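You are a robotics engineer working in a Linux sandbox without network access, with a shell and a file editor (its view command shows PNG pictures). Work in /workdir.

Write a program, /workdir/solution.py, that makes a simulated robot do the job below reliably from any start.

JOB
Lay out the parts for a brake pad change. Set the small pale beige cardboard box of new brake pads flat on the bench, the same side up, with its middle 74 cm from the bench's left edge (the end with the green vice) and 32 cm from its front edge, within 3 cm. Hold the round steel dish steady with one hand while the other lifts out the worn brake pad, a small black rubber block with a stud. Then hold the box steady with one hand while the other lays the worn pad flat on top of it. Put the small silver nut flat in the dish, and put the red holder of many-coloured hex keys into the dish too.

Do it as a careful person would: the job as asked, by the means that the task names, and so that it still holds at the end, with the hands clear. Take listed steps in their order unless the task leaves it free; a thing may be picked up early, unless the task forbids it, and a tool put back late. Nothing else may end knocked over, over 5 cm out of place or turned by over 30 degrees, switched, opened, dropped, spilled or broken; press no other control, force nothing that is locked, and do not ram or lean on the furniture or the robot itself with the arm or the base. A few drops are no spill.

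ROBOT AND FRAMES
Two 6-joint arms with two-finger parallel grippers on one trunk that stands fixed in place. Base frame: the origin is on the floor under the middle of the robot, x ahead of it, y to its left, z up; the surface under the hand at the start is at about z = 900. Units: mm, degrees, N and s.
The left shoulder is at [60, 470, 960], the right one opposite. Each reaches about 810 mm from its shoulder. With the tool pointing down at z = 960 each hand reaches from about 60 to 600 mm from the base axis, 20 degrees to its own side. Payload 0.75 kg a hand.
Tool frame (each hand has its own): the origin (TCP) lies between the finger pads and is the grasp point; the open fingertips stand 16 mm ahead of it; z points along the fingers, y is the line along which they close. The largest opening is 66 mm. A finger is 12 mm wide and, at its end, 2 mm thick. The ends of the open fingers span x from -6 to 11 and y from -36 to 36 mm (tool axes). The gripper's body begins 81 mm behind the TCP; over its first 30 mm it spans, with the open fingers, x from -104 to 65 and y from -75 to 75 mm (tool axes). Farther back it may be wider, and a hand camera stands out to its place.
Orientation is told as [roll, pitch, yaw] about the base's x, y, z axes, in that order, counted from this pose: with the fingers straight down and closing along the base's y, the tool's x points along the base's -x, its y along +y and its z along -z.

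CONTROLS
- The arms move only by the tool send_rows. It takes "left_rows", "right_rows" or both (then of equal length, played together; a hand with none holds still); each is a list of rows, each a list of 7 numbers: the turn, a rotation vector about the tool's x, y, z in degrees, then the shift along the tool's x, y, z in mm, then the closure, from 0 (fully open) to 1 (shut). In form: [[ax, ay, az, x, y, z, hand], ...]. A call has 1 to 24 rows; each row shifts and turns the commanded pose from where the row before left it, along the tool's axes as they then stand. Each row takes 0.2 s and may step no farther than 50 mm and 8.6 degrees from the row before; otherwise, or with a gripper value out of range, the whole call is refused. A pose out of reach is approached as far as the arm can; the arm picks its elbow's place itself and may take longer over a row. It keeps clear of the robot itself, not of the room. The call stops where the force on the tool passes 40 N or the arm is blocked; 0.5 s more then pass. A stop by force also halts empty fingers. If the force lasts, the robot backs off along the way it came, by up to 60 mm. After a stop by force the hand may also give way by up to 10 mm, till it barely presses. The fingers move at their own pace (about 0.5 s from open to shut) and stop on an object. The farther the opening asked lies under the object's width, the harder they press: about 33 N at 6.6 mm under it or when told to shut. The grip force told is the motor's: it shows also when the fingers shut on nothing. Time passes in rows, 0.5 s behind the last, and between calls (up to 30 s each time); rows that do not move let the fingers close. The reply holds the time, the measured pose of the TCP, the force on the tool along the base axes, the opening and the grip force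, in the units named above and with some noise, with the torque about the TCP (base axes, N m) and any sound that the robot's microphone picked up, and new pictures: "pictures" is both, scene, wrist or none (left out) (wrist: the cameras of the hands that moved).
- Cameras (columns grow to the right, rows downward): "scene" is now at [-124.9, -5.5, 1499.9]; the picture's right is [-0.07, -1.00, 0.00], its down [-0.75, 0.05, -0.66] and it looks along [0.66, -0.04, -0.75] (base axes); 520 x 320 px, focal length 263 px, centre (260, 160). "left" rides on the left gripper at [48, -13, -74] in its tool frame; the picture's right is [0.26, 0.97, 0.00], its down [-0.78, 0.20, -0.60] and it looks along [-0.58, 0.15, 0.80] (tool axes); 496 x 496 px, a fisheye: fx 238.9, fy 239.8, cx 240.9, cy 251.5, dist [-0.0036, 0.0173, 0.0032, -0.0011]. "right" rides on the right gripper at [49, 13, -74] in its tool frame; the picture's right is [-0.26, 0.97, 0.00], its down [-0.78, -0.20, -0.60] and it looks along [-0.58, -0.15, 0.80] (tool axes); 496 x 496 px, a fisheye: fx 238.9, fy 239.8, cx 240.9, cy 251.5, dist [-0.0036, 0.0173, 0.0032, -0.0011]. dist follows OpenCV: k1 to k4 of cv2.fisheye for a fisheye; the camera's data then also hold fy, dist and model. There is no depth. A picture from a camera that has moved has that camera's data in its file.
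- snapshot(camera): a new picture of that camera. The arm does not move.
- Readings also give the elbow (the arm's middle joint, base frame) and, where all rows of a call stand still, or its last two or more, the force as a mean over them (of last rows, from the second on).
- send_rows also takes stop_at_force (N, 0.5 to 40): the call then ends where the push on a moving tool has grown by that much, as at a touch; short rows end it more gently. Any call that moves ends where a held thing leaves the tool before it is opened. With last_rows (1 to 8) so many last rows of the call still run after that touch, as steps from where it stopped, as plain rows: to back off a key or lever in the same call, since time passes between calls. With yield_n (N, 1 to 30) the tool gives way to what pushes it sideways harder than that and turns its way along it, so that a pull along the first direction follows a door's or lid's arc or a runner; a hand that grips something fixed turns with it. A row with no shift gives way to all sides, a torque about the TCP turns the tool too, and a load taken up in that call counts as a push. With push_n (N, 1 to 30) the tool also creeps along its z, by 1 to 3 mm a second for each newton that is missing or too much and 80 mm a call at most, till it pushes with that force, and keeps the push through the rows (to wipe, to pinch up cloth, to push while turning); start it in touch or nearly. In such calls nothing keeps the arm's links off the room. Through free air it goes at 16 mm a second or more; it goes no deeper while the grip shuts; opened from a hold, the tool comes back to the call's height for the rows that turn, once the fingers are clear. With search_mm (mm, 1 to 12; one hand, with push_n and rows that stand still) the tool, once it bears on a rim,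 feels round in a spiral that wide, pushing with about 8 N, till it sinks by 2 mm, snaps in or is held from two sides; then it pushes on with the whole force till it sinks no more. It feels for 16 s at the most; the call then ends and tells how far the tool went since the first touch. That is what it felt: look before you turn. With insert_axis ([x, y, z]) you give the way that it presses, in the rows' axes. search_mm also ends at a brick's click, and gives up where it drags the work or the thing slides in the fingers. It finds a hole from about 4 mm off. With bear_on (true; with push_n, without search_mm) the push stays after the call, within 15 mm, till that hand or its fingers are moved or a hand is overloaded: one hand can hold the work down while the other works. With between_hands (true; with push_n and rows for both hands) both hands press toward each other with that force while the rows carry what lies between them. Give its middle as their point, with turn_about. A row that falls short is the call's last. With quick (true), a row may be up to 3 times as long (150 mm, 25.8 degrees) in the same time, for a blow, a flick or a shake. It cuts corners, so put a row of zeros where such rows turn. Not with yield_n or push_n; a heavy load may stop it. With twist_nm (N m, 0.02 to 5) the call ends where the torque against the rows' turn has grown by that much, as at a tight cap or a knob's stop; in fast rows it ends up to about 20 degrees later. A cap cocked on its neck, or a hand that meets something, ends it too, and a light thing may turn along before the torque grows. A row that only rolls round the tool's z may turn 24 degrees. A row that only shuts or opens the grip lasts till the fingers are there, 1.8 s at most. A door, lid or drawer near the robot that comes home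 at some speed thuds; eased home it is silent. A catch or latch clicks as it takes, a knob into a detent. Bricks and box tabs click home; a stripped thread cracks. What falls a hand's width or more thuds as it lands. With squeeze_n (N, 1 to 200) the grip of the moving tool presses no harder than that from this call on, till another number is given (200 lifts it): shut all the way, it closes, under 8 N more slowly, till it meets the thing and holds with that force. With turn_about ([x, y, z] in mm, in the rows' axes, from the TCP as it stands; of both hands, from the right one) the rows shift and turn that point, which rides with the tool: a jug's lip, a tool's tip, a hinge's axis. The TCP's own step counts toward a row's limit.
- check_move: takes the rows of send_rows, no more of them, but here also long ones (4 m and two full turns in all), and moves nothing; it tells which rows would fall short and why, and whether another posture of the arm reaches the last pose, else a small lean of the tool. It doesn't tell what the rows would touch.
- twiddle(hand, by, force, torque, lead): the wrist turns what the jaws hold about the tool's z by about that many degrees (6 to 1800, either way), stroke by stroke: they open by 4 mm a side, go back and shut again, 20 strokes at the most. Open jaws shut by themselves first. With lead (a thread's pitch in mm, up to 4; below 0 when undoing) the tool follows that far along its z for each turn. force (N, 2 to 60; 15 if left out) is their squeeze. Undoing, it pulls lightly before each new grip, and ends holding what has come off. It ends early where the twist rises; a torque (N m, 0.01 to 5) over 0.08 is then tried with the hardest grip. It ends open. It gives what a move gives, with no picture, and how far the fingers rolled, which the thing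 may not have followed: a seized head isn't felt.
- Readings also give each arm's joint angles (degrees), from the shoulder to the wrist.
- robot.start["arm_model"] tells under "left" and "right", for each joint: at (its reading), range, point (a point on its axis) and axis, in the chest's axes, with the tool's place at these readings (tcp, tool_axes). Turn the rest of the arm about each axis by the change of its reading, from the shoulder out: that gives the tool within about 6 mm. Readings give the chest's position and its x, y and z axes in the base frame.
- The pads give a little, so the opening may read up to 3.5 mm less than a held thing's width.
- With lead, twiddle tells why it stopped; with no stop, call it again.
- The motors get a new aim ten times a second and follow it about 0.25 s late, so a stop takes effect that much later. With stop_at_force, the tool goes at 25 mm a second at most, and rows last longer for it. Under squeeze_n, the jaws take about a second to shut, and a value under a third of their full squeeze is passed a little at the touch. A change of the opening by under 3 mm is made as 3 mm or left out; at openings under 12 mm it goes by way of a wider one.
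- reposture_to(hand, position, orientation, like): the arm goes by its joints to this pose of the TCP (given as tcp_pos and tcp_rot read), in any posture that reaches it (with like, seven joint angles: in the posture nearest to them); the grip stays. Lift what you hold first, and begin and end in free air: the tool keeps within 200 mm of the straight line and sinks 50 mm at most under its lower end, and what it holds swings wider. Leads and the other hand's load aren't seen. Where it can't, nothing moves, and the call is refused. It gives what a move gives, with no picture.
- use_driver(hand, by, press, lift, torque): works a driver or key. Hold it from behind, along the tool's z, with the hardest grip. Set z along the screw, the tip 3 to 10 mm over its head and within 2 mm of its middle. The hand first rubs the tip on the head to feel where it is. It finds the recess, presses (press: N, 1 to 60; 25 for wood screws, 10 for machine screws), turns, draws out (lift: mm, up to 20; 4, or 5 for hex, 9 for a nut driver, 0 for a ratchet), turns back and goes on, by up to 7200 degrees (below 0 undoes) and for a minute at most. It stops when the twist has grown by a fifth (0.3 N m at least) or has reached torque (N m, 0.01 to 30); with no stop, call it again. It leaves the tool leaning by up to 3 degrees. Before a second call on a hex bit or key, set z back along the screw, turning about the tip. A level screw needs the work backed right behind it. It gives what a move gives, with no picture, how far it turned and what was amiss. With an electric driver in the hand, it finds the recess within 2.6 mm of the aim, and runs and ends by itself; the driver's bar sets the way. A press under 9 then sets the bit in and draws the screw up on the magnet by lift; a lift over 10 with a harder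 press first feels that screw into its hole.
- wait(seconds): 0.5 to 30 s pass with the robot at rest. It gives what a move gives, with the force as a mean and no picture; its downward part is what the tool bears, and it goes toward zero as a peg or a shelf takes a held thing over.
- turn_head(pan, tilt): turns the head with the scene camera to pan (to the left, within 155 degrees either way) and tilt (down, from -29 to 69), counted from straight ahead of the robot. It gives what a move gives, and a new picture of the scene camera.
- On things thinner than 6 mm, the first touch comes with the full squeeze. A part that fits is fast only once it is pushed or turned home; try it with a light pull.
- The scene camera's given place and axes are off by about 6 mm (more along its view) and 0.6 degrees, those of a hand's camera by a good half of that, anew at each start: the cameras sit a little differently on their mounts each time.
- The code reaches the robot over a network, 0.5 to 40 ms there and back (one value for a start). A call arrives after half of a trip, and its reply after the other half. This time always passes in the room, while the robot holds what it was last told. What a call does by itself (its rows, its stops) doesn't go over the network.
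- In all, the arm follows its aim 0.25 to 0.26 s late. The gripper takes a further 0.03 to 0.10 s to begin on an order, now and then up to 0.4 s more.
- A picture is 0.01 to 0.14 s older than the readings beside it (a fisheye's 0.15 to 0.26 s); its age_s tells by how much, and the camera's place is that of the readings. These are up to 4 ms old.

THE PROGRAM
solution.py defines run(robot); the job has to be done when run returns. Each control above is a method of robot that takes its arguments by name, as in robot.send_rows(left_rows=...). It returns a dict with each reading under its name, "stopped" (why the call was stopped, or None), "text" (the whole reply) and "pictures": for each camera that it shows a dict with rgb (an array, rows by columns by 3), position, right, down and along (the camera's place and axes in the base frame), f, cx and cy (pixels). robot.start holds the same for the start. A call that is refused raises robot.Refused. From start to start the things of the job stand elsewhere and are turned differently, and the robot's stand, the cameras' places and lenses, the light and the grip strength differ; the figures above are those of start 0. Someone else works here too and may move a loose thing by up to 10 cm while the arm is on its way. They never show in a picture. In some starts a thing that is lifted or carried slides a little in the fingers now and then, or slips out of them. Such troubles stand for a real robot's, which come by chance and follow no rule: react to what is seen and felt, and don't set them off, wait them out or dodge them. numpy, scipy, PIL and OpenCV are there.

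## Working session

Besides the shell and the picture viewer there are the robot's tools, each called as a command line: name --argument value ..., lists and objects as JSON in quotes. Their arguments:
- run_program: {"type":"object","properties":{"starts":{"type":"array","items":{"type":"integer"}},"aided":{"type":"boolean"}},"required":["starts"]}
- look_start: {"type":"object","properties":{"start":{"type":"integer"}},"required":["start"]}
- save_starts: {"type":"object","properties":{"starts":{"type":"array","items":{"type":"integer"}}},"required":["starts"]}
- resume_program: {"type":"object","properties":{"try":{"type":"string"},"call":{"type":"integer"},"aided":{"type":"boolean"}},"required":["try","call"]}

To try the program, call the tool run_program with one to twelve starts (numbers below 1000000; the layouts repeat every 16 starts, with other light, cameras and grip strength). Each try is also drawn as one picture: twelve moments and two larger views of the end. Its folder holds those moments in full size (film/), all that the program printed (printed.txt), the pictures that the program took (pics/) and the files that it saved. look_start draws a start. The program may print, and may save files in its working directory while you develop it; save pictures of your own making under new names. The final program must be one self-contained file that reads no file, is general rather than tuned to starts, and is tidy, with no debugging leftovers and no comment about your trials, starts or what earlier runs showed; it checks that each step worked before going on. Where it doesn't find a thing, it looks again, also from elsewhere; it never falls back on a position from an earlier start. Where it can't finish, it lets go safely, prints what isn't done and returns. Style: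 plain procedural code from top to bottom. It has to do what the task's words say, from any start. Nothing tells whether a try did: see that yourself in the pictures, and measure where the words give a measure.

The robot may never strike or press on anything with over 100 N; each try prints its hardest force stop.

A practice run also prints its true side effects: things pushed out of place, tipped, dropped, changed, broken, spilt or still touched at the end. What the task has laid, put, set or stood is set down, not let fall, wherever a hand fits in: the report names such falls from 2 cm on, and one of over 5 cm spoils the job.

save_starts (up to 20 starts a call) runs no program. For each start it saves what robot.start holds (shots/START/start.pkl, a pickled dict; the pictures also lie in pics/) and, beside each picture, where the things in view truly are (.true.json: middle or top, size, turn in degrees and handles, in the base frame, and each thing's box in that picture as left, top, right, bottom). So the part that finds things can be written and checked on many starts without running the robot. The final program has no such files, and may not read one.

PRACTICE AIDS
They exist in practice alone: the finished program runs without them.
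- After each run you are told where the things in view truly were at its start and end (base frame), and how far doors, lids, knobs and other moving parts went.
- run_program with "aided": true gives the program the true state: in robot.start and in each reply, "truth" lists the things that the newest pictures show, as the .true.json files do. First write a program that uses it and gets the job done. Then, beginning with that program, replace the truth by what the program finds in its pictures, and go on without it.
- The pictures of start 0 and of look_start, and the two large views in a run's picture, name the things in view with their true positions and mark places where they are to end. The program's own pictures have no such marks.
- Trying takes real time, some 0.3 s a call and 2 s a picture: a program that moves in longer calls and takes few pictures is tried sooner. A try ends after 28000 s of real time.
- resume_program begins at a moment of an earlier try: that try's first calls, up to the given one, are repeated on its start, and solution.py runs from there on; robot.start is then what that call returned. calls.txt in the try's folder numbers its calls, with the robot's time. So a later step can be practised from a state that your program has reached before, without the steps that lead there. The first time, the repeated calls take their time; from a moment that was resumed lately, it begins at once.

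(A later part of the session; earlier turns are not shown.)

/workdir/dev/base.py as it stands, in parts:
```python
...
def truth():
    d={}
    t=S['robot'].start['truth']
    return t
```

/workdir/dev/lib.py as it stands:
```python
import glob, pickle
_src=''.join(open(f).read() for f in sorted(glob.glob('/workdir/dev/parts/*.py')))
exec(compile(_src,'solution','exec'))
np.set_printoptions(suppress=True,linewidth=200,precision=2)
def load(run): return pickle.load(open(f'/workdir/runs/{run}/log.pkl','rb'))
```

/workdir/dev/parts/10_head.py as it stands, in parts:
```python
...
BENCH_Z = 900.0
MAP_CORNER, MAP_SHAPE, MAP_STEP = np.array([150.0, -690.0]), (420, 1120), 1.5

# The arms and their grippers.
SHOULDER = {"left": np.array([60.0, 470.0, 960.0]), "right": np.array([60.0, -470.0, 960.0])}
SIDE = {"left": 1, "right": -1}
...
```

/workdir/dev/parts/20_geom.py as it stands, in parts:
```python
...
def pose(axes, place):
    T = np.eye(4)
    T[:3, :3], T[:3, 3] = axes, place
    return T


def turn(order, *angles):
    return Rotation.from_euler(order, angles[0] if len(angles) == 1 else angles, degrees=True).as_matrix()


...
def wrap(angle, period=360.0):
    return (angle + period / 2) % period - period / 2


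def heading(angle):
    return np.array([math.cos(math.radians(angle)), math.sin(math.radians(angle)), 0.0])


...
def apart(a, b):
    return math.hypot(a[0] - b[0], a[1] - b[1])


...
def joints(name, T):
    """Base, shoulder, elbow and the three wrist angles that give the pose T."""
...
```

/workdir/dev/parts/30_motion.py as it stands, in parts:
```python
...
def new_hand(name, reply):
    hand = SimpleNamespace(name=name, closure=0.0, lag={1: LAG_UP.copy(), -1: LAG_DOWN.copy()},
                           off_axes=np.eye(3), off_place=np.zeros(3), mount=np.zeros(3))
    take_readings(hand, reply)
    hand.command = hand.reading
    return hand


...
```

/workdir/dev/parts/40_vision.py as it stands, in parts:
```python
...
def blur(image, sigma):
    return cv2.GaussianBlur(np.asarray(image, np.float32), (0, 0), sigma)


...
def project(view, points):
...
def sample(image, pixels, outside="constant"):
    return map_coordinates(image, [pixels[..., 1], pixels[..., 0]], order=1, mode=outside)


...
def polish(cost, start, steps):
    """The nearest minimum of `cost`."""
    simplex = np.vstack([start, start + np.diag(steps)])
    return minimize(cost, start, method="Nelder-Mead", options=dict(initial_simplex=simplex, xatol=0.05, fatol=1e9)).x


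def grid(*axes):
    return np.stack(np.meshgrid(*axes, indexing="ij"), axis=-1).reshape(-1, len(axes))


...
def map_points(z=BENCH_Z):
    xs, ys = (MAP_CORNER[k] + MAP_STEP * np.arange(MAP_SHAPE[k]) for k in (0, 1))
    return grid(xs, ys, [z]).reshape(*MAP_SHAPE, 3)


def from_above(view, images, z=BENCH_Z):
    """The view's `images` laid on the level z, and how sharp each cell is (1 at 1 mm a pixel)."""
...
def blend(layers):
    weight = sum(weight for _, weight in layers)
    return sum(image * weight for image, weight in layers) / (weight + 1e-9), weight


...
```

View /tmp/a.png

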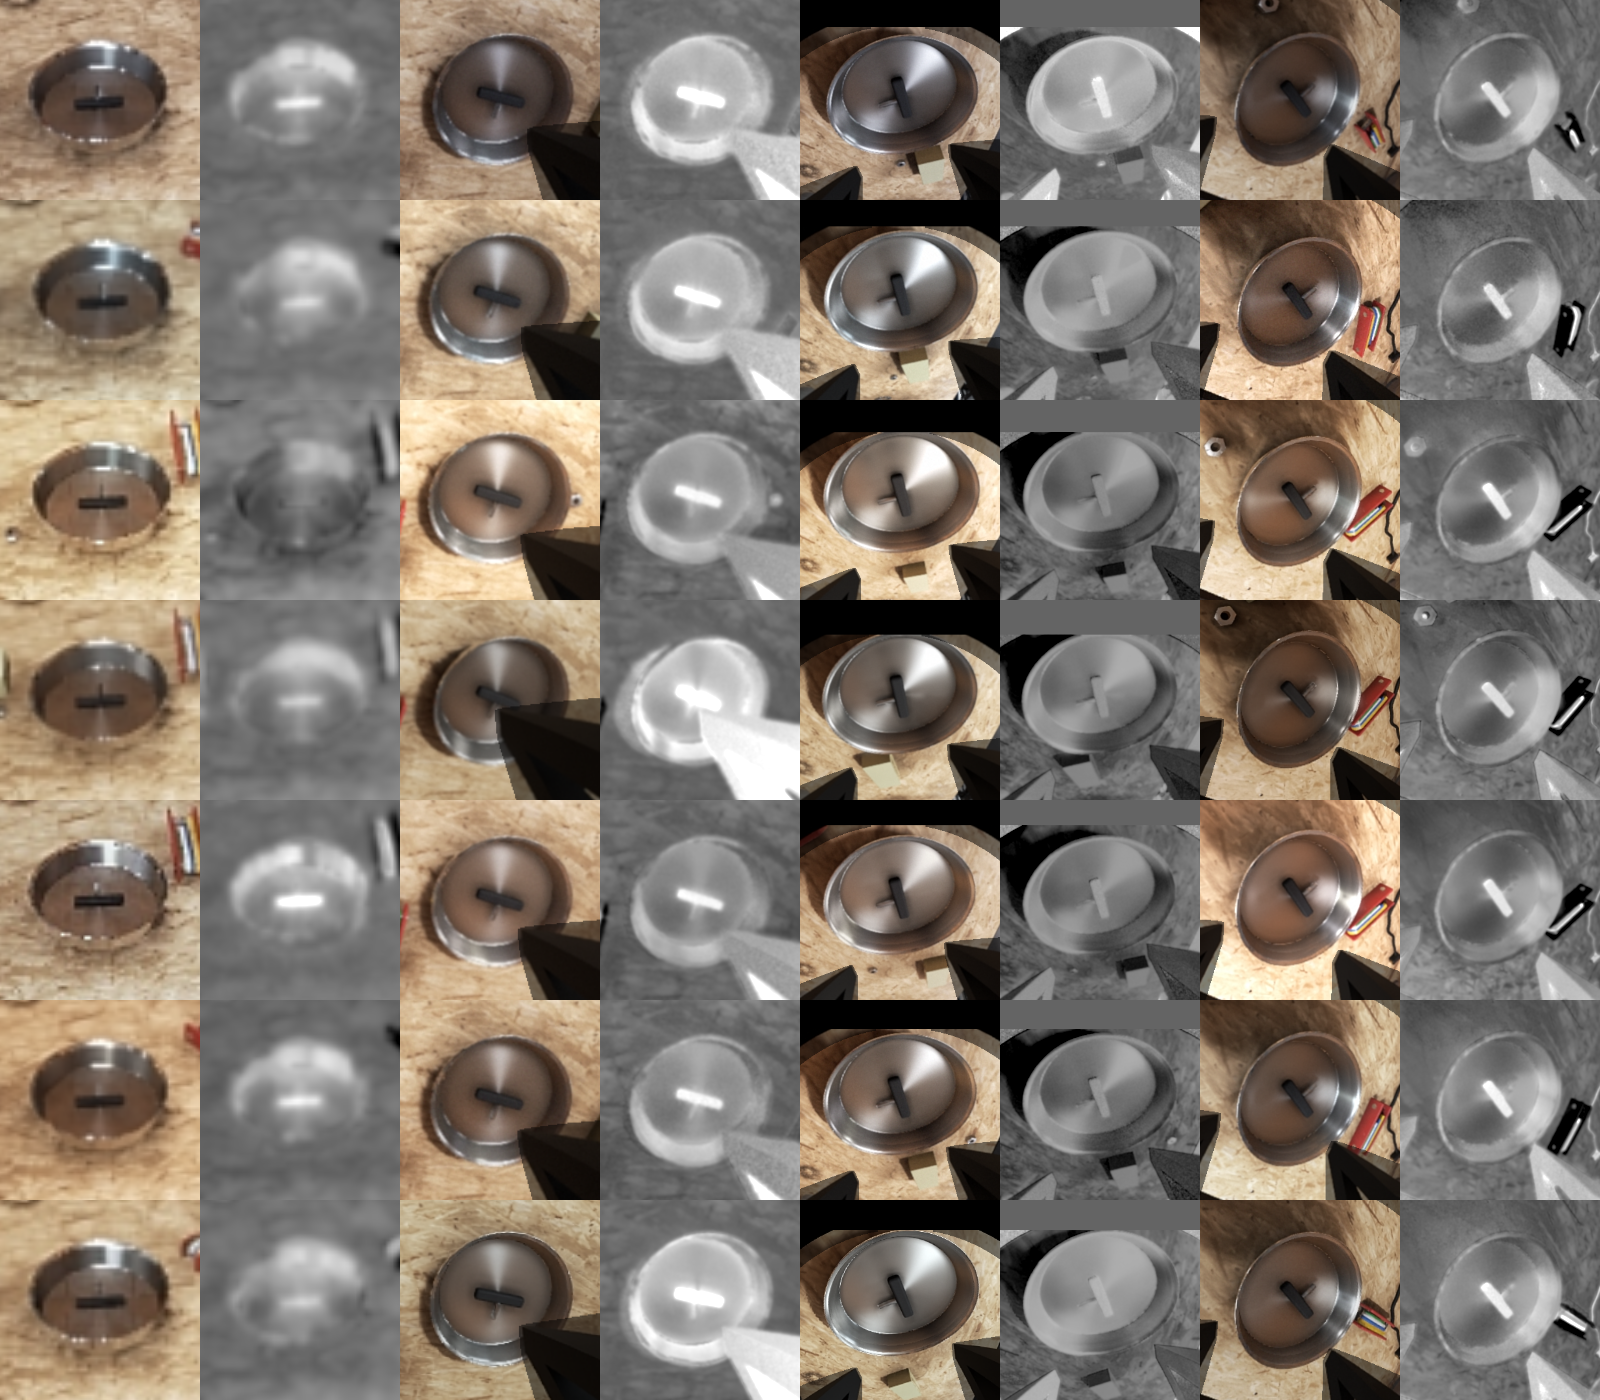

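```bash
cd /workdir/dev; cat > c3.py <<'EOF'
from lib import *
import json
for s in range(16):
    T={}
    for q in (s,s+16):
      for c in ('scene','left','right'):
        for t in json.load(open(f'../shots/{q}/pics/000_{c}.true.json'))['things']: T[t['name']]=t
    print(s,*[(n[:3],*[int(a) for a in T[n]['centre'][:2]],int(T[n]['yaw'])) for n in ('brake pad box','steel parts dish','nut','hex key set') if n in T])
st=pickle.load(open('../shots/0/start.pkl','rb'))
am=st['arm_model']['left']
print([ (j['at'],j['range']) for j in (am['joints'] if 'joints' in am else am)])
for n in SIDE: print(joints(n,new_hand(n,st).reading),st[n+'_joint angles'])
EOF
python3 c3.py
```

```text
0 ('bra', 390, 223, -90) ('ste', 420, -20, -90) ('nut', 504, 166, 13) ('hex', 502, -220, 77)
1 ('bra', 407, 255, -90) ('ste', 420, -20, -90) ('nut', 279, 145, 128) ('hex', 496, -186, 106)
2 ('bra', 416, 183, -90) ('ste', 420, -20, -90) ('nut', 318, 112, -26) ('hex', 502, -174, 36)
3 ('bra', 433, 306, -90) ('ste', 420, -20, -90) ('nut', 294, 96, 53) ('hex', 510, -130, 0)
4 ('bra', 486, 219, -90) ('ste', 420, -20, -90) ('nut', 312, 210, 53) ('hex', 510, -174, -65)
5 ('bra', 470, 136, -90) ('ste', 420, -20, -90) ('nut', 274, 102, 11) ('hex', 496, -220, -78)
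6 ('bra', 414, 165, -90) ('ste', 420, -20, -90) ('nut', 311, 150, 141) ('hex', 495, -208, -16)
7 ('bra', 418, 176, -90) ('ste', 420, -20, -90) ('nut', 368, 80, 116) ('hex', 511, -218, 58)
8 ('bra', 482, 218, -90) ('ste', 420, -120, -90) ('nut', 382, 19, 32) ('hex', 543, -199, -99)
9 ('bra', 411, 129, -90) ('ste', 420, -20, -90) ('nut', 337, 190, -145) ('hex', 501, -251, 131)
10 ('bra', 400, 173, -90) ('ste', 420, -20, -90) ('nut', 458, 145, -141) ('hex', 508, -210, 99)
11 ('bra', 486, 216, -90) ('ste', 420, -20, -90) ('nut', 340, 190, 171) ('hex', 510, -130, 0)
12 ('bra', 424, 170, -90) ('ste', 420, -20, -90) ('nut', 487, 228, 117) ('hex', 502, -175, -116)
13 ('bra', 432, 218, -90) ('ste', 420, -20, -90) ('nut', 394, 80, -114) ('hex', 510, -130, 0)
14 ('bra', 480, 192, -90) ('ste', 420, 30, -90) ('nut', 429, 144, -39) ('hex', 510, -80, 0)
15 ('bra', 380, 213, -90) ('ste', 420, -20, -90) ('nut', 512, 148, 107) ('hex', 510, -130, 0)Traceback (most recent call last):
  File "/workdir/dev/c3.py", line 11, in <module>
    print([ (j['at'],j['range']) for j in (am['joints'] if 'joints' in am else am)])
             ~^^^^^^
TypeError: string indices must be integers, not 'str'
```

```bash
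cd /workdir/dev; python3 - <<'EOF'
import pickle
st=pickle.load(open('../shots/0/start.pkl','rb'))
am=st['arm_model']['left']; print({k:(v if k in('at','range') else '') for k,v in am.items()})
from lib import *
for n in SIDE: print(joints(n,new_hand(n,st).reading),st[n+'_joint angles'])
EOF
cat > parts/50_find.py <<'EOF'


# ---------------------------------------------------------------- finding the things

def new_thing(kind, x, y, z, yaw):
    """A thing of this kind, with the middle of its underside at x, y, z."""
    return SimpleNamespace(kind=kind, pose=pose(turn("z", yaw), [x, y, z]), place=np.array([x, y, z]), yaw=yaw)


def cue(view, kind):
    """A picture in which this kind of thing is brighter, by 1 or more, than what lies around it."""
    red, green, blue = cv2.split(np.log(blur(view.rgb, 0.8) + 6))
    if kind == "pad":
        return -red / 0.3
    bench = view.wood & (view.clear > 0)
    tint = green - red if kind in ("box", "keys") else blue - red
    xs, ys = red[bench][::9], tint[bench][::9]
    usual = np.ones(len(xs), bool)
    for _ in range(4):
        curve = np.polyfit(xs[usual], ys[usual], 2)
        off = abs(ys - np.polyval(curve, xs))
        usual = off < 3 * np.median(off)
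    tint = tint - np.polyval(curve, np.clip(red, *np.percentile(xs, [1, 99.9])))
    return {"box": np.minimum(tint, 0.2) / 0.05, "keys": np.maximum(-tint - 0.15, 0) / 0.2}.get(kind, tint / 0.1)


def outlines(kind, spots, eye):
    """Points around the silhouette that the thing shows to `eye`, for each x, y, z, yaw of `spots`."""
    length, width, height = SIZE[kind]
    if kind == "dish":
        corners = np.array([heading(angle) for angle in range(0, 360, 6)]) * length / 2
    elif kind == "nut":
        corners = np.array([heading(angle) for angle in range(0, 360, 60)]) * length / 2
    else:
        corners = np.array([[1, 1, 0], [-1, 1, 0], [-1, -1, 0], [1, -1, 0]]) * [length, width, 0] / 2
    start = np.einsum("hij,nj->hni", turn("z", spots[:, 3:]).reshape(-1, 3, 3), corners) + spots[:, None, :3]
    side = np.roll(start, -1, axis=1) - start
    if kind not in ("dish", "nut"):
        facing = np.cross(side, eye - start)[..., 2] < 0
    else:
        facing = np.zeros(start.shape[:2], bool)
    rise = np.where(facing, 0.0, height)[..., None] * [0, 0, 1]
    points, ways = [], []
    for k, corner in enumerate(corners):
        pieces = [(start[:, k] + rise[:, k], side[:, k], np.linalg.norm(corners[(k + 1) % len(corners)] - corner))]
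        if kind not in ("dish", "nut"):
            pieces.append((start[:, k] + rise[:, k - 1], rise[:, k] - rise[:, k - 1], height))
        for first, way, span in pieces:
            count = max(1, round(span / math.sqrt(length) * 1.5))
            points += [first + way * (n + 0.5) / count for n in range(count)]
            ways += [way / count] * count
    return np.stack(points, axis=1), np.stack(ways, axis=1)


def likeness(kind, spots, views, cues, gap):
    """How well the silhouette stands out, from -1 to 1, at each of `spots`; `gap` mm to each side are compared."""
    total, weight, whole = 0.0, 0.0, 0.0
    for view, image in zip(views, cues):
        points, ways = outlines(kind, spots, view.pose[:3, 3])
        at = project(view, points)
        along = project(view, points + ways) - at
        span = np.linalg.norm(along, axis=-1) + 1e-9
        pixel = view.focal[0] / np.linalg.norm(points - view.pose[:3, 3], axis=-1)
        out = along[..., ::-1] * [-1, 1] * (np.maximum(gap * pixel, 1.3) / span)[..., None]
        seen = span * pixel * sample(view.clear, at + out) * sample(view.clear, at - out)
        total += (seen * np.tanh(sample(image, at - out) - sample(image, at + out))).sum(axis=1)
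        weight += seen.sum(axis=1)
        whole = np.maximum(whole, (span * pixel).sum(axis=1))
    return total / np.maximum(weight, 0.6 * whole)


def find(w, kind, views, z=BENCH_Z, near=None, within=150.0):
    """The thing of this kind on the level z, if the views show it; with `near`, only close to that place."""
    length, width, height = SIZE[kind]
    cues = [cue(view, kind) for view in views]
    layers = [from_above(view, [np.clip(image, -40, 3)], z + 0.7 * height) for view, image in zip(views, cues)]
    image, weight = blend([(image, sharp**2) for image, sharp in layers])
    inner, outer = (blur(image * (weight > 0), mm / MAP_STEP) / (blur(weight > 0, mm / MAP_STEP) + 1e-4)
                    for mm in (0.3 * width, 0.7 * width))
    points = map_points()
    allowed = (weight > 0) & (points @ w.inward > w.front) & (points[..., 0] < WORK_DEPTH) & (abs(points[..., 1]) < 560)
    if near is not None:
        allowed &= np.linalg.norm(points[..., :2] - near[:2], axis=-1) < within
    blobs = np.where(allowed, inner - outer, -99)
    peaks = allowed & (blobs == cv2.dilate(blobs, np.ones((round(0.4 * width) * 2 + 1,) * 2)))
    step = min(6.0, width / 5)
    around = np.arange(-3, 4) * step
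    yaws = {"dish": [0], "nut": [0, 20, 40]}.get(kind, np.arange(0, 180, 10))
    found = []
    for x, y, _ in points[peaks][np.argsort(-blobs[peaks])[:12 if kind == "nut" else 4]]:
        spots = grid(x + around, y + around, [z], yaws)
        spot = spots[np.argmax(likeness(kind, spots, views, cues, step))]
        for gap in (step / 2, 0.8):
            spot = polish(lambda at: -likeness(kind, np.insert(at, 2, z)[None], views, cues, gap)[0],
                          spot[[0, 1, 3]], [gap + 1, gap + 1, 5])
            spot = np.insert(spot, 2, z)
        found.append((likeness(kind, spot[None], views, cues, 1.5)[0], *spot))
    w.found = sorted(found, reverse=True)
    score, *spot = max(found, default=(0,))
    return new_thing(kind, *spot) if score > LEAST_LIKENESS[kind] else None
EOF
python3 - <<'EOF'
p='/workdir/dev/parts/10_head.py'
s=open(p).read()
s=s.replace('''# The arms and their''','''WORK_DEPTH = 690.0

# Length, width and height of the things.
SIZE = {"box": (110.0, 50.0, 32.0), "dish": (149.0, 149.0, 42.0), "pad": (55.0, 12.0, 10.0),
        "nut": (18.5, 16.0, 8.0), "keys": (105.0, 36.0, 28.0)}
LEAST_LIKENESS = {"box": 0.3, "dish": 0.3, "pad": 0.3, "nut": 0.3, "keys": 0.3}

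# The arms and their''')
open(p,'w').write(s)
EOF
cat > c4.py <<'EOF'
from lib import *
import sys,time
NAME={'box':'brake pad box','dish':'steel parts dish','pad':'worn brake block','nut':'nut','keys':'hex key set'}
kind=sys.argv[1]
CL={'pad':[7,8],'keys':[9,10],'box':[11,12],'nut':[13,14],'dish':[7,8,15,16]}[kind]
for d in sorted(glob.glob('/tmp/008_*.pkl')):
    V,grain,f,l=pickle.load(open(d,'rb'))
    w=SimpleNamespace(inward=-heading(f[0]),front=-f[1]); out=[d[14:-4]]; t0=time.time()
    for vs in [[V[0]]+V[3:7]]+[[V[k]] for k in CL]:
        t=vs[-1].truth[NAME[kind]]; c=np.array(t['centre'])-([10,0,0] if kind=='pad' else 0)
        near=None if len(vs)>1 and kind!='pad' else c
        th=find(w,kind,vs,914. if kind=='pad' else 900.,near,60 if kind=='pad' else 150)
        b=w.found[0]; oth=[x[0] for x in w.found if apart(x[1:],b[1:])>10]
        out.append('| %.2f/%.2f %5.1f %5.1f %5.1f'%(b[0],max(oth+[0]),b[1]-c[0],b[2]-c[1],0 if kind=='dish' else wrap(b[4]-t['yaw'],60 if kind=='nut' else 180)))
    print(*out,round(time.time()-t0,1),flush=True)
EOF
for k in box keys; do python3 c4.py $k > /tmp/$k.txt & done; wait; for k in dish pad; do python3 c4.py $k > /tmp/$k.txt & done; wait; python3 c4.py nut > /tmp/nut.txt; tail -n 12 /tmp/{box,keys,dish,pad,nut}.txt
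```

```text
{'at': [50.0, 10.66, 0.0, 57.01, 0.05, 112.89, 49.94], 'range': [[-175.0, 175.0], [-104.0, 70.0], [0.0, 0.0], [2.0, 178.0], [-175.0, 175.0], [-105.0, 126.0], [-175.0, 175.0]], 'point': '', 'axis': '', 'slides': '', 'tcp': '', 'tool_axes': ''}
[-50.03  68.12  45.79   0.03 112.84 -50.02] [50.0, 10.7, 0.0, 57.0, 0.0, 112.9, 49.9]
[ 59.72  66.97  50.3   -0.05 107.34  59.7 ] [59.7, 11.9, 0.0, 61.4, 0.0, 107.4, 59.6]
==> /tmp/box.txt <==
10 | 0.61/0.47 159.0 -374.2 -78.3 | 0.51/0.28  -2.0 -46.7   1.7 | 0.57/0.28  -3.4 -19.8  -0.3 5.2
12 | 0.54/0.47 135.1 -348.4  72.1 | 0.59/0.21  -1.5 -36.7   1.7 | 0.56/0.24  -1.7 -27.9   1.3 4.8
13 | 0.55/0.40 -93.2 -737.2   0.1 | 0.87/0.16  -2.0  -3.3  -0.3 | 0.68/0.20  -2.4 -15.3  -0.3 4.7
14 | 0.51/0.43 -137.1 -655.0   2.3 | 0.94/0.31  -1.1  -1.4  -0.2 | 0.74/0.36  -1.4 -10.3   0.0 4.6
15 | 0.53/0.30 -37.3 -732.4   1.7 | 0.87/0.38   0.1   1.5   0.2 | 0.93/0.32  -0.3   1.3   0.2 4.9
2 | 0.56/0.45 -76.8 -701.7  -0.4 | 0.49/0.19   1.1 -47.6   1.0 | 0.56/0.36   0.4 -30.8   0.5 4.7
20 | 0.51/0.36  75.4 -440.2  33.9 | 0.93/0.55  -1.2   2.2   0.0 | 0.58/0.25  -1.5 -15.8  -0.1 4.7
27 | 0.49/0.39 -141.9 -739.3   1.5 | 0.60/0.21   1.2 -18.2   0.0 | 0.83/0.37   0.9 -15.5   0.2 4.7
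5 | 0.51/0.40 -127.0 -658.0   1.4 | 0.81/0.60   1.1   1.7  -0.0 | 0.61/0.27   1.2 -18.4  -0.6 4.8
7 | 0.54/0.41 -75.5 -699.5   1.1 | 0.55/0.26   1.7 -47.4  -0.1 | 0.57/0.29   1.6 -35.3  -0.1 4.7
8 | 0.36/0.34  94.0 -408.6  -1.9 | 0.62/0.16  -3.1 -14.9   0.6 | 0.95/0.57  -3.1   1.3  -0.1 4.4
9 | 0.51/0.48 -67.5 -649.4   4.0 | 0.57/0.39  -0.8 -37.6   1.7 | 0.60/0.40  -1.7 -17.7   0.2 4.5

==> /tmp/keys.txt <==
10 | 0.60/0.43  -0.9   2.5  -0.3 | 0.72/0.50  -2.0   4.4   0.1 | 0.72/0.53  -1.8   3.5   0.1 4.6
12 | 0.54/0.39   0.1   1.4   0.0 | 0.61/0.57   9.8  23.2   1.0 | 0.61/0.54   8.5  20.7   0.6 4.0
13 | 0.58/0.36   0.7  -1.9  -0.4 | 0.74/0.34  -0.6  -1.8  -0.1 | 0.76/0.47  -0.7  -1.8  -0.0 4.1
14 | 0.43/0.30   2.8   0.5   0.3 | 0.74/0.66   1.4  -0.4   0.1 | 0.76/0.66   1.1  -0.2   0.2 4.3
15 | 0.63/0.34   3.3   1.1  -0.4 | 0.76/0.67   2.2   1.0   0.0 | 0.78/0.51   2.3   1.1   0.1 4.1
2 | 0.61/0.46   2.1   1.1  -1.8 | 0.76/0.59   0.9   1.0  -0.3 | 0.77/0.58   0.6   0.9  -0.3 4.1
20 | 0.71/0.00   0.7  -3.5   1.1 | 0.74/0.61  -1.8  -1.3  -0.2 | 0.58/0.25   8.6 -24.4  -0.3 3.9
27 | 0.64/0.38   4.6  -2.7  -0.6 | 0.77/0.67   3.4  -2.5   0.1 | 0.78/0.58   3.3  -2.4   0.2 4.5
5 | 0.58/0.44   2.6  -0.2   1.4 | 0.70/0.58   1.3   3.3   0.6 | 0.71/0.62   1.5   2.3   0.5 3.8
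7 | 0.48/0.00  10.5   9.7  -1.0 | 0.61/0.59  12.6  14.6   0.1 | 0.61/0.57  12.0  14.4  -0.1 4.3
8 | 0.72/0.46  -0.2  -0.7   0.4 | 0.65/0.52   2.4  18.9   0.4 | 0.66/0.57   2.7  19.4   0.0 4.3
9 | 0.59/0.00   0.7  -1.1   0.1 | 0.75/0.64  -1.0   0.5   0.0 | 0.74/0.63  -1.1   0.5  -0.1 3.6

==> /tmp/dish.txt <==
10 | 0.87/0.40  -1.8   2.1   0.0 | 0.91/0.00  -3.5   1.7   0.0 | 0.96/0.00  -2.0   1.5   0.0 | 0.31/0.19   8.5 -51.1   0.0 | 0.31/0.16  44.0 -26.5   0.0 7.1
12 | 0.78/0.34  -0.2  -1.5   0.0 | 0.94/0.00  -2.7  -2.1   0.0 | 0.34/0.17  75.4  18.0   0.0 | 0.25/0.00  29.2 -59.8   0.0 | 0.27/0.11  40.5 -37.4   0.0 6.7
13 | 0.69/0.36  -2.3  -2.6   0.0 | 0.29/0.20 -139.7  48.5   0.0 | 0.34/0.26  87.5  11.3   0.0 | 0.23/0.00   5.7 -54.3   0.0 | 0.34/0.08 -10.7 -29.1   0.0 7.0
14 | 0.83/0.46   1.3  -0.1   0.0 | 0.22/0.11 -125.6  18.4   0.0 | 0.38/0.20  78.8  23.1   0.0 | 0.24/0.20  -4.0 -35.6   0.0 | 0.31/0.19   3.3 -50.2   0.0 7.5
15 | 0.70/0.36   0.1   1.1   0.0 | 0.29/0.21 -137.1  51.9   0.0 | 0.33/0.15  46.3  38.4   0.0 | 0.23/0.19  -3.1 -33.8   0.0 | 0.27/0.20   8.7 -45.4   0.0 7.5
2 | 0.81/0.37  -0.0   0.5   0.0 | 0.30/0.22  67.8  -4.8   0.0 | 0.39/0.17  79.5  20.5   0.0 | 0.29/0.00  -2.3 -34.2   0.0 | 0.25/0.25 -126.2  -7.2   0.0 7.1
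20 | 0.83/0.42  -2.8   1.1   0.0 | 0.63/0.00  -0.0  -1.6   0.0 | 0.87/0.00  -2.7  -2.2   0.0 | 0.25/0.00  28.7 -50.5   0.0 | 0.33/0.23  -0.5 -46.7   0.0 7.0
27 | 0.79/0.35   2.6  -2.4   0.0 | 0.26/0.20 -143.6  26.7   0.0 | 0.28/0.23  47.8  34.4   0.0 | 0.24/0.17  -1.8 -38.4   0.0 | 0.32/0.20   5.4 -52.1   0.0 7.1
5 | 0.79/0.33   2.1   1.6   0.0 | 0.67/0.24  -0.2   0.2   0.0 | 0.28/0.17  61.2  27.8   0.0 | 0.25/0.13  41.8 -44.4   0.0 | 0.33/0.21   5.3 -48.2   0.0 7.0
7 | 0.82/0.40   2.0  -2.2   0.0 | 0.79/0.00  -0.3  -3.6   0.0 | 0.95/0.00   2.9  -1.3   0.0 | 0.35/0.20  10.9 -55.8   0.0 | 0.36/0.18  15.7 -51.0   0.0 6.6
8 | 0.66/0.44  -3.5  -2.2   0.0 | 0.54/0.00  -0.0  -2.5   0.0 | 0.25/0.16  63.6  22.6   0.0 | 0.38/0.00   6.3 -52.7   0.0 | 0.35/0.30   7.8 -47.7   0.0 7.0
9 | 0.83/0.40  -0.5   0.2   0.0 | 0.80/0.00  -2.5  -1.3   0.0 | 0.15/0.11 -161.8  61.3   0.0 | 0.24/0.17  26.7 -52.1   0.0 | 0.29/0.28  10.3 -56.1   0.0 7.4

==> /tmp/pad.txt <==
10 | 0.78/0.38  -2.6   1.2   0.2 | 0.83/0.51  -2.6  -0.2   0.4 | 0.77/0.41  -2.0  -1.5   0.3 3.7
12 | 0.82/0.49  -1.9  -2.6   0.6 | 0.87/0.57  -2.1  -4.2  -0.1 | 0.81/0.49  -3.8  -5.3  -0.1 3.6
13 | 0.78/0.44  -2.5  -2.3   0.5 | 0.80/0.38  -2.9  -1.9   0.3 | 0.74/0.63  -6.0  -0.7  -0.1 3.4
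14 | 0.79/0.29  -0.7  -0.6  -0.2 | 0.85/0.55  -0.4  -2.2   0.5 | 0.72/0.31  -0.7  -3.6   0.9 3.5
15 | 0.82/0.41   0.3   1.2   0.3 | 0.90/0.60   0.3  -0.6   0.1 | 0.84/0.39   0.2  -1.2  -0.4 3.1
2 | 0.81/0.46  -0.1   0.0   0.1 | 0.85/0.42  -0.3   0.2  -0.0 | 0.84/0.44  -1.3  -2.5   0.2 3.6
20 | 0.89/0.38  -1.9  -0.7   0.2 | 0.92/0.63  -2.3  -1.1  -0.0 | 0.88/0.57  -1.7  -3.5  -0.3 3.5
27 | 0.85/0.52   1.7  -2.8   0.2 | 0.88/0.60   1.6  -4.6   0.1 | 0.81/0.37   0.8  -1.6   0.2 3.5
5 | 0.85/0.47   1.2   0.9   0.2 | 0.88/0.59   1.2   0.9   0.0 | 0.85/0.40   0.3  -1.2  -0.9 3.2
7 | 0.90/0.49   1.7  -3.4   0.2 | 0.94/0.66   0.9  -3.6  -0.2 | 0.89/0.39   2.9  -5.4  -0.8 3.4
8 | 0.91/0.46  -2.0  -1.3   0.6 | 0.96/0.66  -2.1  -1.6  -0.1 | 0.93/0.44  -2.2  -3.5  -0.7 3.8
9 | 0.88/0.42  -1.2  -1.6   0.6 | 0.92/0.60  -1.5  -2.9  -0.3 | 0.89/0.56  -1.5  -3.6  -0.4 3.6

==> /tmp/nut.txt <==
10 | 0.95/0.94 203.6 -368.8   3.8 | 0.89/0.74  -5.2   1.8   2.0 | 0.71/0.70 -63.0 -33.6 -15.6 6.5
12 | 0.94/0.93  40.1 -366.1  25.3 | 0.93/0.54  -4.4  -4.2  22.5 | 0.81/0.58  -3.7  -3.7 -23.9 7.0
13 | 0.99/0.99 146.9 -213.0  -9.6 | 0.95/0.82  -2.3  -2.0   2.4 | 0.73/0.68  -5.9  -2.9 -18.1 6.5
14 | 0.91/0.90 234.9 -383.8  19.4 | 0.93/0.79  -1.5  -0.1  19.4 | 0.88/0.67  -1.6  -1.3  23.5 6.5
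15 | 0.99/0.98 154.0 -414.7 -22.2 | 0.92/0.53  -2.0   2.0   0.3 | 0.83/0.58  -4.7   3.5 -22.9 6.5
2 | 0.99/0.98 213.6 -277.2   1.0 | 0.89/0.61  -1.5   1.6 -14.8 | 0.67/0.62  91.0 116.7  -6.1 6.5
20 | 1.00/0.99 218.2 -411.0   4.0 | 0.93/0.74  -5.0   2.3 -22.4 | 0.80/0.70 -11.3   4.6  -6.9 6.7
27 | 0.98/0.97 205.3 -323.7   6.2 | 0.95/0.59  -0.4  -2.3 -14.1 | 0.78/0.63  -6.0   3.2   2.0 6.2
5 | 0.91/0.90 237.2 -337.8 -26.6 | 0.90/0.69  -0.0   2.7  23.6 | 0.62/0.61  99.5 -68.0  27.5 6.6
7 | 1.00/0.98 169.2 -289.1  -0.5 | 0.86/0.79   0.9  -2.5  -1.5 | 0.86/0.59   1.6  -2.9   1.5 6.2
8 | 0.99/0.98 170.1 -243.1 -18.3 | 0.84/0.61  -5.5   1.2   9.5 | 0.68/0.50  43.5 -137.8  12.5 6.6
9 | 0.98/0.96 328.3 -442.6 -12.0 | 0.91/0.57  -1.0  -1.8 -25.7 | 0.87/0.60  40.3 -119.4   7.4 6.6solution:469: RankWarning: Polyfit may be poorly conditioned
solution:469: RankWarning: Polyfit may be poorly conditioned
solution:469: RankWarning: Polyfit may be poorly conditioned
solution:469: RankWarning: Polyfit may be poorly conditioned
solution:469: RankWarning: Polyfit may be poorly conditioned
solution:469: RankWarning: Polyfit may be poorly conditioned
solution:469: RankWarning: Polyfit may be poorly conditioned
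solution:469: RankWarning: Polyfit may be poorly conditioned
solution:469: RankWarning: Polyfit may be poorly conditioned
solution:469: RankWarning: Polyfit may be poorly conditioned
solution:469: RankWarning: Polyfit may be poorly conditioned
solution:469: RankWarning: Polyfit may be poorly conditioned
solution:469: RankWarning: Polyfit may be poorly conditioned
solution:469: RankWarning: Polyfit may be poorly conditioned
solution:469: RankWarning: Polyfit may be poorly conditioned
solution:469: RankWarning: Polyfit may be poorly conditioned
solution:469: RankWarning: Polyfit may be poorly conditioned
solution:469: RankWarning: Polyfit may be poorly conditioned
solution:469: RankWarning: Polyfit may be poorly conditioned
solution:469: RankWarning: Polyfit may be poorly conditioned
solution:469: RankWarning: Polyfit may be poorly conditioned
solution:469: RankWarning: Polyfit may be poorly conditioned
solution:469: RankWarning: Polyfit may be poorly conditioned
solution:469: RankWarning: Polyfit may be poorly conditioned
solution:469: RankWarning: Polyfit may be poorly conditioned
solution:469: RankWarning: Polyfit may be poorly conditioned
solution:469: RankWarning: Polyfit may be poorly conditioned
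solution:469: RankWarning: Polyfit may be poorly conditioned
solution:469: RankWarning: Polyfit may be poorly conditioned
solution:469: RankWarning: Polyfit may be poorly conditioned
solution:469: RankWarning: Polyfit may be poorly conditioned
solution:469: RankWarning: Polyfit may be poorly conditioned
solution:469: RankWarning: Polyfit may be poorly conditioned
solution:469: RankWarning: Polyfit may be poorly conditioned
solution:469: RankWarning: Polyfit may be poorly conditioned
solution:469: RankWarning: Polyfit may be poorly conditioned
solution:469: RankWarning: Polyfit may be poorly conditioned
solution:469: RankWarning: Polyfit may be poorly conditioned
solution:469: RankWarning: Polyfit may be poorly conditioned
solution:469: RankWarning: Polyfit may be poorly conditioned
solution:469: RankWarning: Polyfit may be poorly conditioned
solution:469: RankWarning: Polyfit may be poorly conditioned
solution:469: RankWarning: Polyfit may be poorly conditioned
solution:469: RankWarning: Polyfit may be poorly conditioned
solution:469: RankWarning: Polyfit may be poorly conditioned
solution:469: RankWarning: Polyfit may be poorly conditioned
solution:469: RankWarning: Polyfit may be poorly conditioned
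solution:469: RankWarning: Polyfit may be poorly conditioned
solution:469: RankWarning: Polyfit may be poorly conditioned
solution:469: RankWarning: Polyfit may be poorly conditioned
solution:469: RankWarning: Polyfit may be poorly conditioned
solution:469: RankWarning: Polyfit may be poorly conditioned
solution:469: RankWarning: Polyfit may be poorly conditioned
solution:469: RankWarning: Polyfit may be poorly conditioned
solution:469: RankWarning: Polyfit may be poorly conditioned
solution:469: RankWarning: Polyfit may be poorly conditioned
solution:469: RankWarning: Polyfit may be poorly conditioned
solution:469: RankWarning: Polyfit may be poorly conditioned
solution:469: RankWarning: Polyfit may be poorly conditioned
solution:469: RankWarning: Polyfit may be poorly conditioned
solution:469: RankWarning: Polyfit may be poorly conditioned
solution:469: RankWarning: Polyfit may be poorly conditioned
solution:469: RankWarning: Polyfit may be poorly conditioned
solution:469: RankWarning: Polyfit may be poorly conditioned
solution:469: RankWarning: Polyfit may be poorly conditioned
solution:469: RankWarning: Polyfit may be poorly conditioned
solution:469: RankWarning: Polyfit may be poorly conditioned
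solution:469: RankWarning: Polyfit may be poorly conditioned
solution:469: RankWarning: Polyfit may be poorly conditioned
solution:469: RankWarning: Polyfit may be poorly conditioned
solution:469: RankWarning: Polyfit may be poorly conditioned
solution:469: RankWarning: Polyfit may be poorly conditioned
solution:469: RankWarning: Polyfit may be poorly conditioned
solution:469: RankWarning: Polyfit may be poorly conditioned
solution:469: RankWarning: Polyfit may be poorly conditioned
solution:469: RankWarning: Polyfit may be poorly conditioned
solution:469: RankWarning: Polyfit may be poorly conditioned
solution:469: RankWarning: Polyfit may be poorly conditioned
solution:469: RankWarning: Polyfit may be poorly conditioned
solution:469: RankWarning: Polyfit may be poorly conditioned
solution:469: RankWarning: Polyfit may be poorly conditioned
solution:469: RankWarning: Polyfit may be poorly conditioned
solution:469: RankWarning: Polyfit may be poorly conditioned
solution:469: RankWarning: Polyfit may be poorly conditioned
solution:469: RankWarning: Polyfit may be poorly conditioned
solution:469: RankWarning: Polyfit may be poorly conditioned
solution:469: RankWarning: Polyfit may be poorly conditioned
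solution:469: RankWarning: Polyfit may be poorly conditioned
solution:469: RankWarning: Polyfit may be poorly conditioned
solution:469: RankWarning: Polyfit may be poorly conditioned
solution:469: RankWarning: Polyfit may be poorly conditioned
solution:469: RankWarning: Polyfit may be poorly conditioned
solution:469: RankWarning: Polyfit may be poorly conditioned
solution:469: RankWarning: Polyfit may be poorly conditioned
solution:469: RankWarning: Polyfit may be poorly conditioned
solution:469: RankWarning: Polyfit may be poorly conditioned
solution:469: RankWarning: Polyfit may be poorly conditioned
solution:469: RankWarning: Polyfit may be poorly conditioned
solution:469: RankWarning: Polyfit may be poorly conditioned
solution:469: RankWarning: Polyfit may be poorly conditioned
solution:469: RankWarning: Polyfit may be poorly conditioned
solution:469: RankWarning: Polyfit may be poorly conditioned
solution:469: RankWarning: Polyfit may be poorly conditioned
solution:469: RankWarning: Polyfit may be poorly conditioned
solution:469: RankWarning: Polyfit may be poorly conditioned
solution:469: RankWarning: Polyfit may be poorly conditioned
solution:469: RankWarning: Polyfit may be poorly conditioned
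solution:469: RankWarning: Polyfit may be poorly conditioned
solution:469: RankWarning: Polyfit may be poorly conditioned
solution:469: RankWarning: Polyfit may be poorly conditioned
solution:469: RankWarning: Polyfit may be poorly conditioned
solution:469: RankWarning: Polyfit may be poorly conditioned
solution:469: RankWarning: Polyfit may be poorly conditioned
solution:469: RankWarning: Polyfit may be poorly conditioned
solution:469: RankWarning: Polyfit may be poorly conditioned
solution:469: RankWarning: Polyfit may be poorly conditioned
solution:469: RankWarning: Polyfit may be poorly conditioned
solution:469: RankWarning: Polyfit may be poorly conditioned
solution:469: RankWarning: Polyfit may be poorly conditioned
solution:469: RankWarning: Polyfit may be poorly conditioned
solution:469: RankWarning: Polyfit may be poorly conditioned
solution:469: RankWarning: Polyfit may be poorly conditioned
solution:469: RankWarning: Polyfit may be poorly conditioned
solution:469: RankWarning: Polyfit may be poorly conditioned
solution:469: RankWarning: Polyfit may be poorly conditioned
solution:469: RankWarning: Polyfit may be poorly conditioned
solution:469: RankWarning: Polyfit may be poorly conditioned
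solution:469: RankWarning: Polyfit may be poorly conditioned
solution:469: RankWarning: Polyfit may be poorly conditioned
solution:469: RankWarning: Polyfit may be poorly conditioned
solution:469: RankWarning: Polyfit may be poorly conditioned
solution:469: RankWarning: Polyfit may be poorly conditioned
solution:469: RankWarning: Polyfit may be poorly conditioned
solution:469: RankWarning: Polyfit may be poorly conditioned
solution:469: RankWarning: Polyfit may be poorly conditioned
solution:469: RankWarning: Polyfit may be poorly conditioned
solution:469: RankWarning: Polyfit may be poorly conditioned
solution:469: RankWarning: Polyfit may be poorly conditioned
solution:469: RankWarning: Polyfit may be poorly conditioned
solution:469: RankWarning: Polyfit may be poorly conditioned
solution:469: RankWarning: Polyfit may be poorly conditioned
solution:469: RankWarning: Polyfit may be poorly conditioned
solution:469: RankWarning: Polyfit may be poorly conditioned
solution:469: RankWarning: Polyfit may be poorly conditioned
solution:469: RankWarning: Polyfit may be poorly conditioned
solution:469: RankWarning: Polyfit may be poorly conditioned
solution:469: RankWarning: Polyfit may be poorly conditioned
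solution:469: RankWarning: Polyfit may be poorly conditioned
solution:469: RankWarning: Polyfit may be poorly conditioned
solution:469: RankWarning: Polyfit may be poorly conditioned
solution:469: RankWarning: Polyfit may be poorly conditioned
solution:469: RankWarning: Polyfit may be poorly conditioned
solution:469: RankWarning: Polyfit may be poorly conditioned
solution:469: RankWarning: Polyfit may be poorly conditioned
solution:469: RankWarning: Polyfit may be poorly conditioned
solution:469: RankWarning: Polyfit may be poorly conditioned
solution:469: RankWarning: Polyfit may be poorly conditioned
solution:469: RankWarning: Polyfit may be poorly conditioned
solution:469: RankWarning: Polyfit may be poorly conditioned
solution:469: RankWarning: Polyfit may be poorly conditioned
solution:469: RankWarning: Polyfit may be poorly conditioned
solution:469: RankWarning: Polyfit may be poorly conditioned
solution:469: RankWarning: Polyfit may be poorly conditioned
solution:469: RankWarning: Polyfit may be poorly conditioned
solution:469: RankWarning: Polyfit may be poorly conditioned
solution:469: RankWarning: Polyfit may be poorly conditioned
solution:469: RankWarning: Polyfit may be poorly conditioned
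solution:469: RankWarning: Polyfit may be poorly conditioned
solution:469: RankWarning: Polyfit may be poorly conditioned
solution:469: RankWarning: Polyfit may be poorly conditioned
solution:469: RankWarning: Polyfit may be poorly conditioned
solution:469: RankWarning: Polyfit may be poorly conditioned
solution:469: RankWarning: Polyfit may be poorly conditioned
solution:469: RankWarning: Polyfit may be poorly conditioned
solution:469: RankWarning: Polyfit may be poorly conditioned
solution:469: RankWarning: Polyfit may be poorly conditioned
solution:469: RankWarning: Polyfit may be poorly conditioned
solution:469: RankWarning: Polyfit may be poorly conditioned
solution:469: RankWarning: Polyfit may be poorly conditioned
solution:469: RankWarning: Polyfit may be poorly conditioned
solution:469: RankWarning: Polyfit may be poorly conditioned
solution:469: RankWarning: Polyfit may be poorly conditioned
solution:469: RankWarning: Polyfit may be poorly conditioned
solution:469: RankWarning: Polyfit may be poorly conditioned
solution:469: RankWarning: Polyfit may be poorly conditioned
solution:469: RankWarning: Polyfit may be poorly conditioned
solution:469: RankWarning: Polyfit may be poorly conditioned
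solution:469: RankWarning: Polyfit may be poorly conditioned
< truncated lines 189-1233 >
...: RankWarning: Polyfit may be poorly conditioned
solution:469: RankWarning: Polyfit may be poorly conditioned
solution:469: RankWarning: Polyfit may be poorly conditioned
solution:469: RankWarning: Polyfit may be poorly conditioned
solution:469: RankWarning: Polyfit may be poorly conditioned
solution:469: RankWarning: Polyfit may be poorly conditioned
solution:469: RankWarning: Polyfit may be poorly conditioned
solution:469: RankWarning: Polyfit may be poorly conditioned
solution:469: RankWarning: Polyfit may be poorly conditioned
solution:469: RankWarning: Polyfit may be poorly conditioned
solution:469: RankWarning: Polyfit may be poorly conditioned
solution:469: RankWarning: Polyfit may be poorly conditioned
solution:469: RankWarning: Polyfit may be poorly conditioned
solution:469: RankWarning: Polyfit may be poorly conditioned
solution:469: RankWarning: Polyfit may be poorly conditioned
solution:469: RankWarning: Polyfit may be poorly conditioned
solution:469: RankWarning: Polyfit may be poorly conditioned
solution:469: RankWarning: Polyfit may be poorly conditioned
solution:469: RankWarning: Polyfit may be poorly conditioned
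solution:469: RankWarning: Polyfit may be poorly conditioned
solution:469: RankWarning: Polyfit may be poorly conditioned
solution:469: RankWarning: Polyfit may be poorly conditioned
solution:469: RankWarning: Polyfit may be poorly conditioned
solution:469: RankWarning: Polyfit may be poorly conditioned
solution:469: RankWarning: Polyfit may be poorly conditioned
solution:469: RankWarning: Polyfit may be poorly conditioned
solution:469: RankWarning: Polyfit may be poorly conditioned
solution:469: RankWarning: Polyfit may be poorly conditioned
solution:469: RankWarning: Polyfit may be poorly conditioned
solution:469: RankWarning: Polyfit may be poorly conditioned
solution:469: RankWarning: Polyfit may be poorly conditioned
solution:469: RankWarning: Polyfit may be poorly conditioned
solution:469: RankWarning: Polyfit may be poorly conditioned
solution:469: RankWarning: Polyfit may be poorly conditioned
solution:469: RankWarning: Polyfit may be poorly conditioned
solution:469: RankWarning: Polyfit may be poorly conditioned
solution:469: RankWarning: Polyfit may be poorly conditioned
solution:469: RankWarning: Polyfit may be poorly conditioned
solution:469: RankWarning: Polyfit may be poorly conditioned
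solution:469: RankWarning: Polyfit may be poorly conditioned
solution:469: RankWarning: Polyfit may be poorly conditioned
solution:469: RankWarning: Polyfit may be poorly conditioned
solution:469: RankWarning: Polyfit may be poorly conditioned
solution:469: RankWarning: Polyfit may be poorly conditioned
solution:469: RankWarning: Polyfit may be poorly conditioned
solution:469: RankWarning: Polyfit may be poorly conditioned
solution:469: RankWarning: Polyfit may be poorly conditioned
solution:469: RankWarning: Polyfit may be poorly conditioned
solution:469: RankWarning: Polyfit may be poorly conditioned
solution:469: RankWarning: Polyfit may be poorly conditioned
solution:469: RankWarning: Polyfit may be poorly conditioned
solution:469: RankWarning: Polyfit may be poorly conditioned
solution:469: RankWarning: Polyfit may be poorly conditioned
solution:469: RankWarning: Polyfit may be poorly conditioned
solution:469: RankWarning: Polyfit may be poorly conditioned
solution:469: RankWarning: Polyfit may be poorly conditioned
solution:469: RankWarning: Polyfit may be poorly conditioned
solution:469: RankWarning: Polyfit may be poorly conditioned
solution:469: RankWarning: Polyfit may be poorly conditioned
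solution:469: RankWarning: Polyfit may be poorly conditioned
solution:469: RankWarning: Polyfit may be poorly conditioned
solution:469: RankWarning: Polyfit may be poorly conditioned
solution:469: RankWarning: Polyfit may be poorly conditioned
solution:469: RankWarning: Polyfit may be poorly conditioned
solution:469: RankWarning: Polyfit may be poorly conditioned
solution:469: RankWarning: Polyfit may be poorly conditioned
solution:469: RankWarning: Polyfit may be poorly conditioned
solution:469: RankWarning: Polyfit may be poorly conditioned
solution:469: RankWarning: Polyfit may be poorly conditioned
solution:469: RankWarning: Polyfit may be poorly conditioned
solution:469: RankWarning: Polyfit may be poorly conditioned
solution:469: RankWarning: Polyfit may be poorly conditioned
solution:469: RankWarning: Polyfit may be poorly conditioned
solution:469: RankWarning: Polyfit may be poorly conditioned
solution:469: RankWarning: Polyfit may be poorly conditioned
solution:469: RankWarning: Polyfit may be poorly conditioned
solution:469: RankWarning: Polyfit may be poorly conditioned
solution:469: RankWarning: Polyfit may be poorly conditioned
solution:469: RankWarning: Polyfit may be poorly conditioned
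solution:469: RankWarning: Polyfit may be poorly conditioned
solution:469: RankWarning: Polyfit may be poorly conditioned
solution:469: RankWarning: Polyfit may be poorly conditioned
solution:469: RankWarning: Polyfit may be poorly conditioned
solution:469: RankWarning: Polyfit may be poorly conditioned
solution:469: RankWarning: Polyfit may be poorly conditioned
solution:469: RankWarning: Polyfit may be poorly conditioned
solution:469: RankWarning: Polyfit may be poorly conditioned
solution:469: RankWarning: Polyfit may be poorly conditioned
solution:469: RankWarning: Polyfit may be poorly conditioned
solution:469: RankWarning: Polyfit may be poorly conditioned
solution:469: RankWarning: Polyfit may be poorly conditioned
solution:469: RankWarning: Polyfit may be poorly conditioned
solution:469: RankWarning: Polyfit may be poorly conditioned
solution:469: RankWarning: Polyfit may be poorly conditioned
solution:469: RankWarning: Polyfit may be poorly conditioned
solution:469: RankWarning: Polyfit may be poorly conditioned
solution:469: RankWarning: Polyfit may be poorly conditioned
solution:469: RankWarning: Polyfit may be poorly conditioned
solution:469: RankWarning: Polyfit may be poorly conditioned
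solution:469: RankWarning: Polyfit may be poorly conditioned
solution:469: RankWarning: Polyfit may be poorly conditioned
solution:469: RankWarning: Polyfit may be poorly conditioned
solution:469: RankWarning: Polyfit may be poorly conditioned
solution:469: RankWarning: Polyfit may be poorly conditioned
solution:469: RankWarning: Polyfit may be poorly conditioned
solution:469: RankWarning: Polyfit may be poorly conditioned
solution:469: RankWarning: Polyfit may be poorly conditioned
solution:469: RankWarning: Polyfit may be poorly conditioned
solution:469: RankWarning: Polyfit may be poorly conditioned
solution:469: RankWarning: Polyfit may be poorly conditioned
solution:469: RankWarning: Polyfit may be poorly conditioned
solution:469: RankWarning: Polyfit may be poorly conditioned
solution:469: RankWarning: Polyfit may be poorly conditioned
solution:469: RankWarning: Polyfit may be poorly conditioned
solution:469: RankWarning: Polyfit may be poorly conditioned
solution:469: RankWarning: Polyfit may be poorly conditioned
solution:469: RankWarning: Polyfit may be poorly conditioned
solution:469: RankWarning: Polyfit may be poorly conditioned
solution:469: RankWarning: Polyfit may be poorly conditioned
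solution:469: RankWarning: Polyfit may be poorly conditioned
solution:469: RankWarning: Polyfit may be poorly conditioned
solution:469: RankWarning: Polyfit may be poorly conditioned
solution:469: RankWarning: Polyfit may be poorly conditioned
solution:469: RankWarning: Polyfit may be poorly conditioned
solution:469: RankWarning: Polyfit may be poorly conditioned
solution:469: RankWarning: Polyfit may be poorly conditioned
solution:469: RankWarning: Polyfit may be poorly conditioned
solution:469: RankWarning: Polyfit may be poorly conditioned
solution:469: RankWarning: Polyfit may be poorly conditioned
solution:469: RankWarning: Polyfit may be poorly conditioned
solution:469: RankWarning: Polyfit may be poorly conditioned
solution:469: RankWarning: Polyfit may be poorly conditioned
solution:469: RankWarning: Polyfit may be poorly conditioned
solution:469: RankWarning: Polyfit may be poorly conditioned
solution:469: RankWarning: Polyfit may be poorly conditioned
solution:469: RankWarning: Polyfit may be poorly conditioned
solution:469: RankWarning: Polyfit may be poorly conditioned
solution:469: RankWarning: Polyfit may be poorly conditioned
solution:469: RankWarning: Polyfit may be poorly conditioned
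solution:469: RankWarning: Polyfit may be poorly conditioned
solution:469: RankWarning: Polyfit may be poorly conditioned
solution:469: RankWarning: Polyfit may be poorly conditioned
solution:469: RankWarning: Polyfit may be poorly conditioned
solution:469: RankWarning: Polyfit may be poorly conditioned
solution:469: RankWarning: Polyfit may be poorly conditioned
solution:469: RankWarning: Polyfit may be poorly conditioned
solution:469: RankWarning: Polyfit may be poorly conditioned
solution:469: RankWarning: Polyfit may be poorly conditioned
solution:469: RankWarning: Polyfit may be poorly conditioned
solution:469: RankWarning: Polyfit may be poorly conditioned
solution:469: RankWarning: Polyfit may be poorly conditioned
solution:469: RankWarning: Polyfit may be poorly conditioned
solution:469: RankWarning: Polyfit may be poorly conditioned
solution:469: RankWarning: Polyfit may be poorly conditioned
solution:469: RankWarning: Polyfit may be poorly conditioned
solution:469: RankWarning: Polyfit may be poorly conditioned
solution:469: RankWarning: Polyfit may be poorly conditioned
solution:469: RankWarning: Polyfit may be poorly conditioned
solution:469: RankWarning: Polyfit may be poorly conditioned
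solution:469: RankWarning: Polyfit may be poorly conditioned
solution:469: RankWarning: Polyfit may be poorly conditioned
solution:469: RankWarning: Polyfit may be poorly conditioned
solution:469: RankWarning: Polyfit may be poorly conditioned
solution:469: RankWarning: Polyfit may be poorly conditioned
solution:469: RankWarning: Polyfit may be poorly conditioned
solution:469: RankWarning: Polyfit may be poorly conditioned
solution:469: RankWarning: Polyfit may be poorly conditioned
solution:469: RankWarning: Polyfit may be poorly conditioned
solution:469: RankWarning: Polyfit may be poorly conditioned
solution:469: RankWarning: Polyfit may be poorly conditioned
solution:469: RankWarning: Polyfit may be poorly conditioned
solution:469: RankWarning: Polyfit may be poorly conditioned
solution:469: RankWarning: Polyfit may be poorly conditioned
solution:469: RankWarning: Polyfit may be poorly conditioned
solution:469: RankWarning: Polyfit may be poorly conditioned
solution:469: RankWarning: Polyfit may be poorly conditioned
solution:469: RankWarning: Polyfit may be poorly conditioned
solution:469: RankWarning: Polyfit may be poorly conditioned
solution:469: RankWarning: Polyfit may be poorly conditioned
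solution:469: RankWarning: Polyfit may be poorly conditioned
solution:469: RankWarning: Polyfit may be poorly conditioned
solution:469: RankWarning: Polyfit may be poorly conditioned
solution:469: RankWarning: Polyfit may be poorly conditioned
solution:469: RankWarning: Polyfit may be poorly conditioned
solution:469: RankWarning: Polyfit may be poorly conditioned
solution:469: RankWarning: Polyfit may be poorly conditioned
solution:469: RankWarning: Polyfit may be poorly conditioned
solution:469: RankWarning: Polyfit may be poorly conditioned
```

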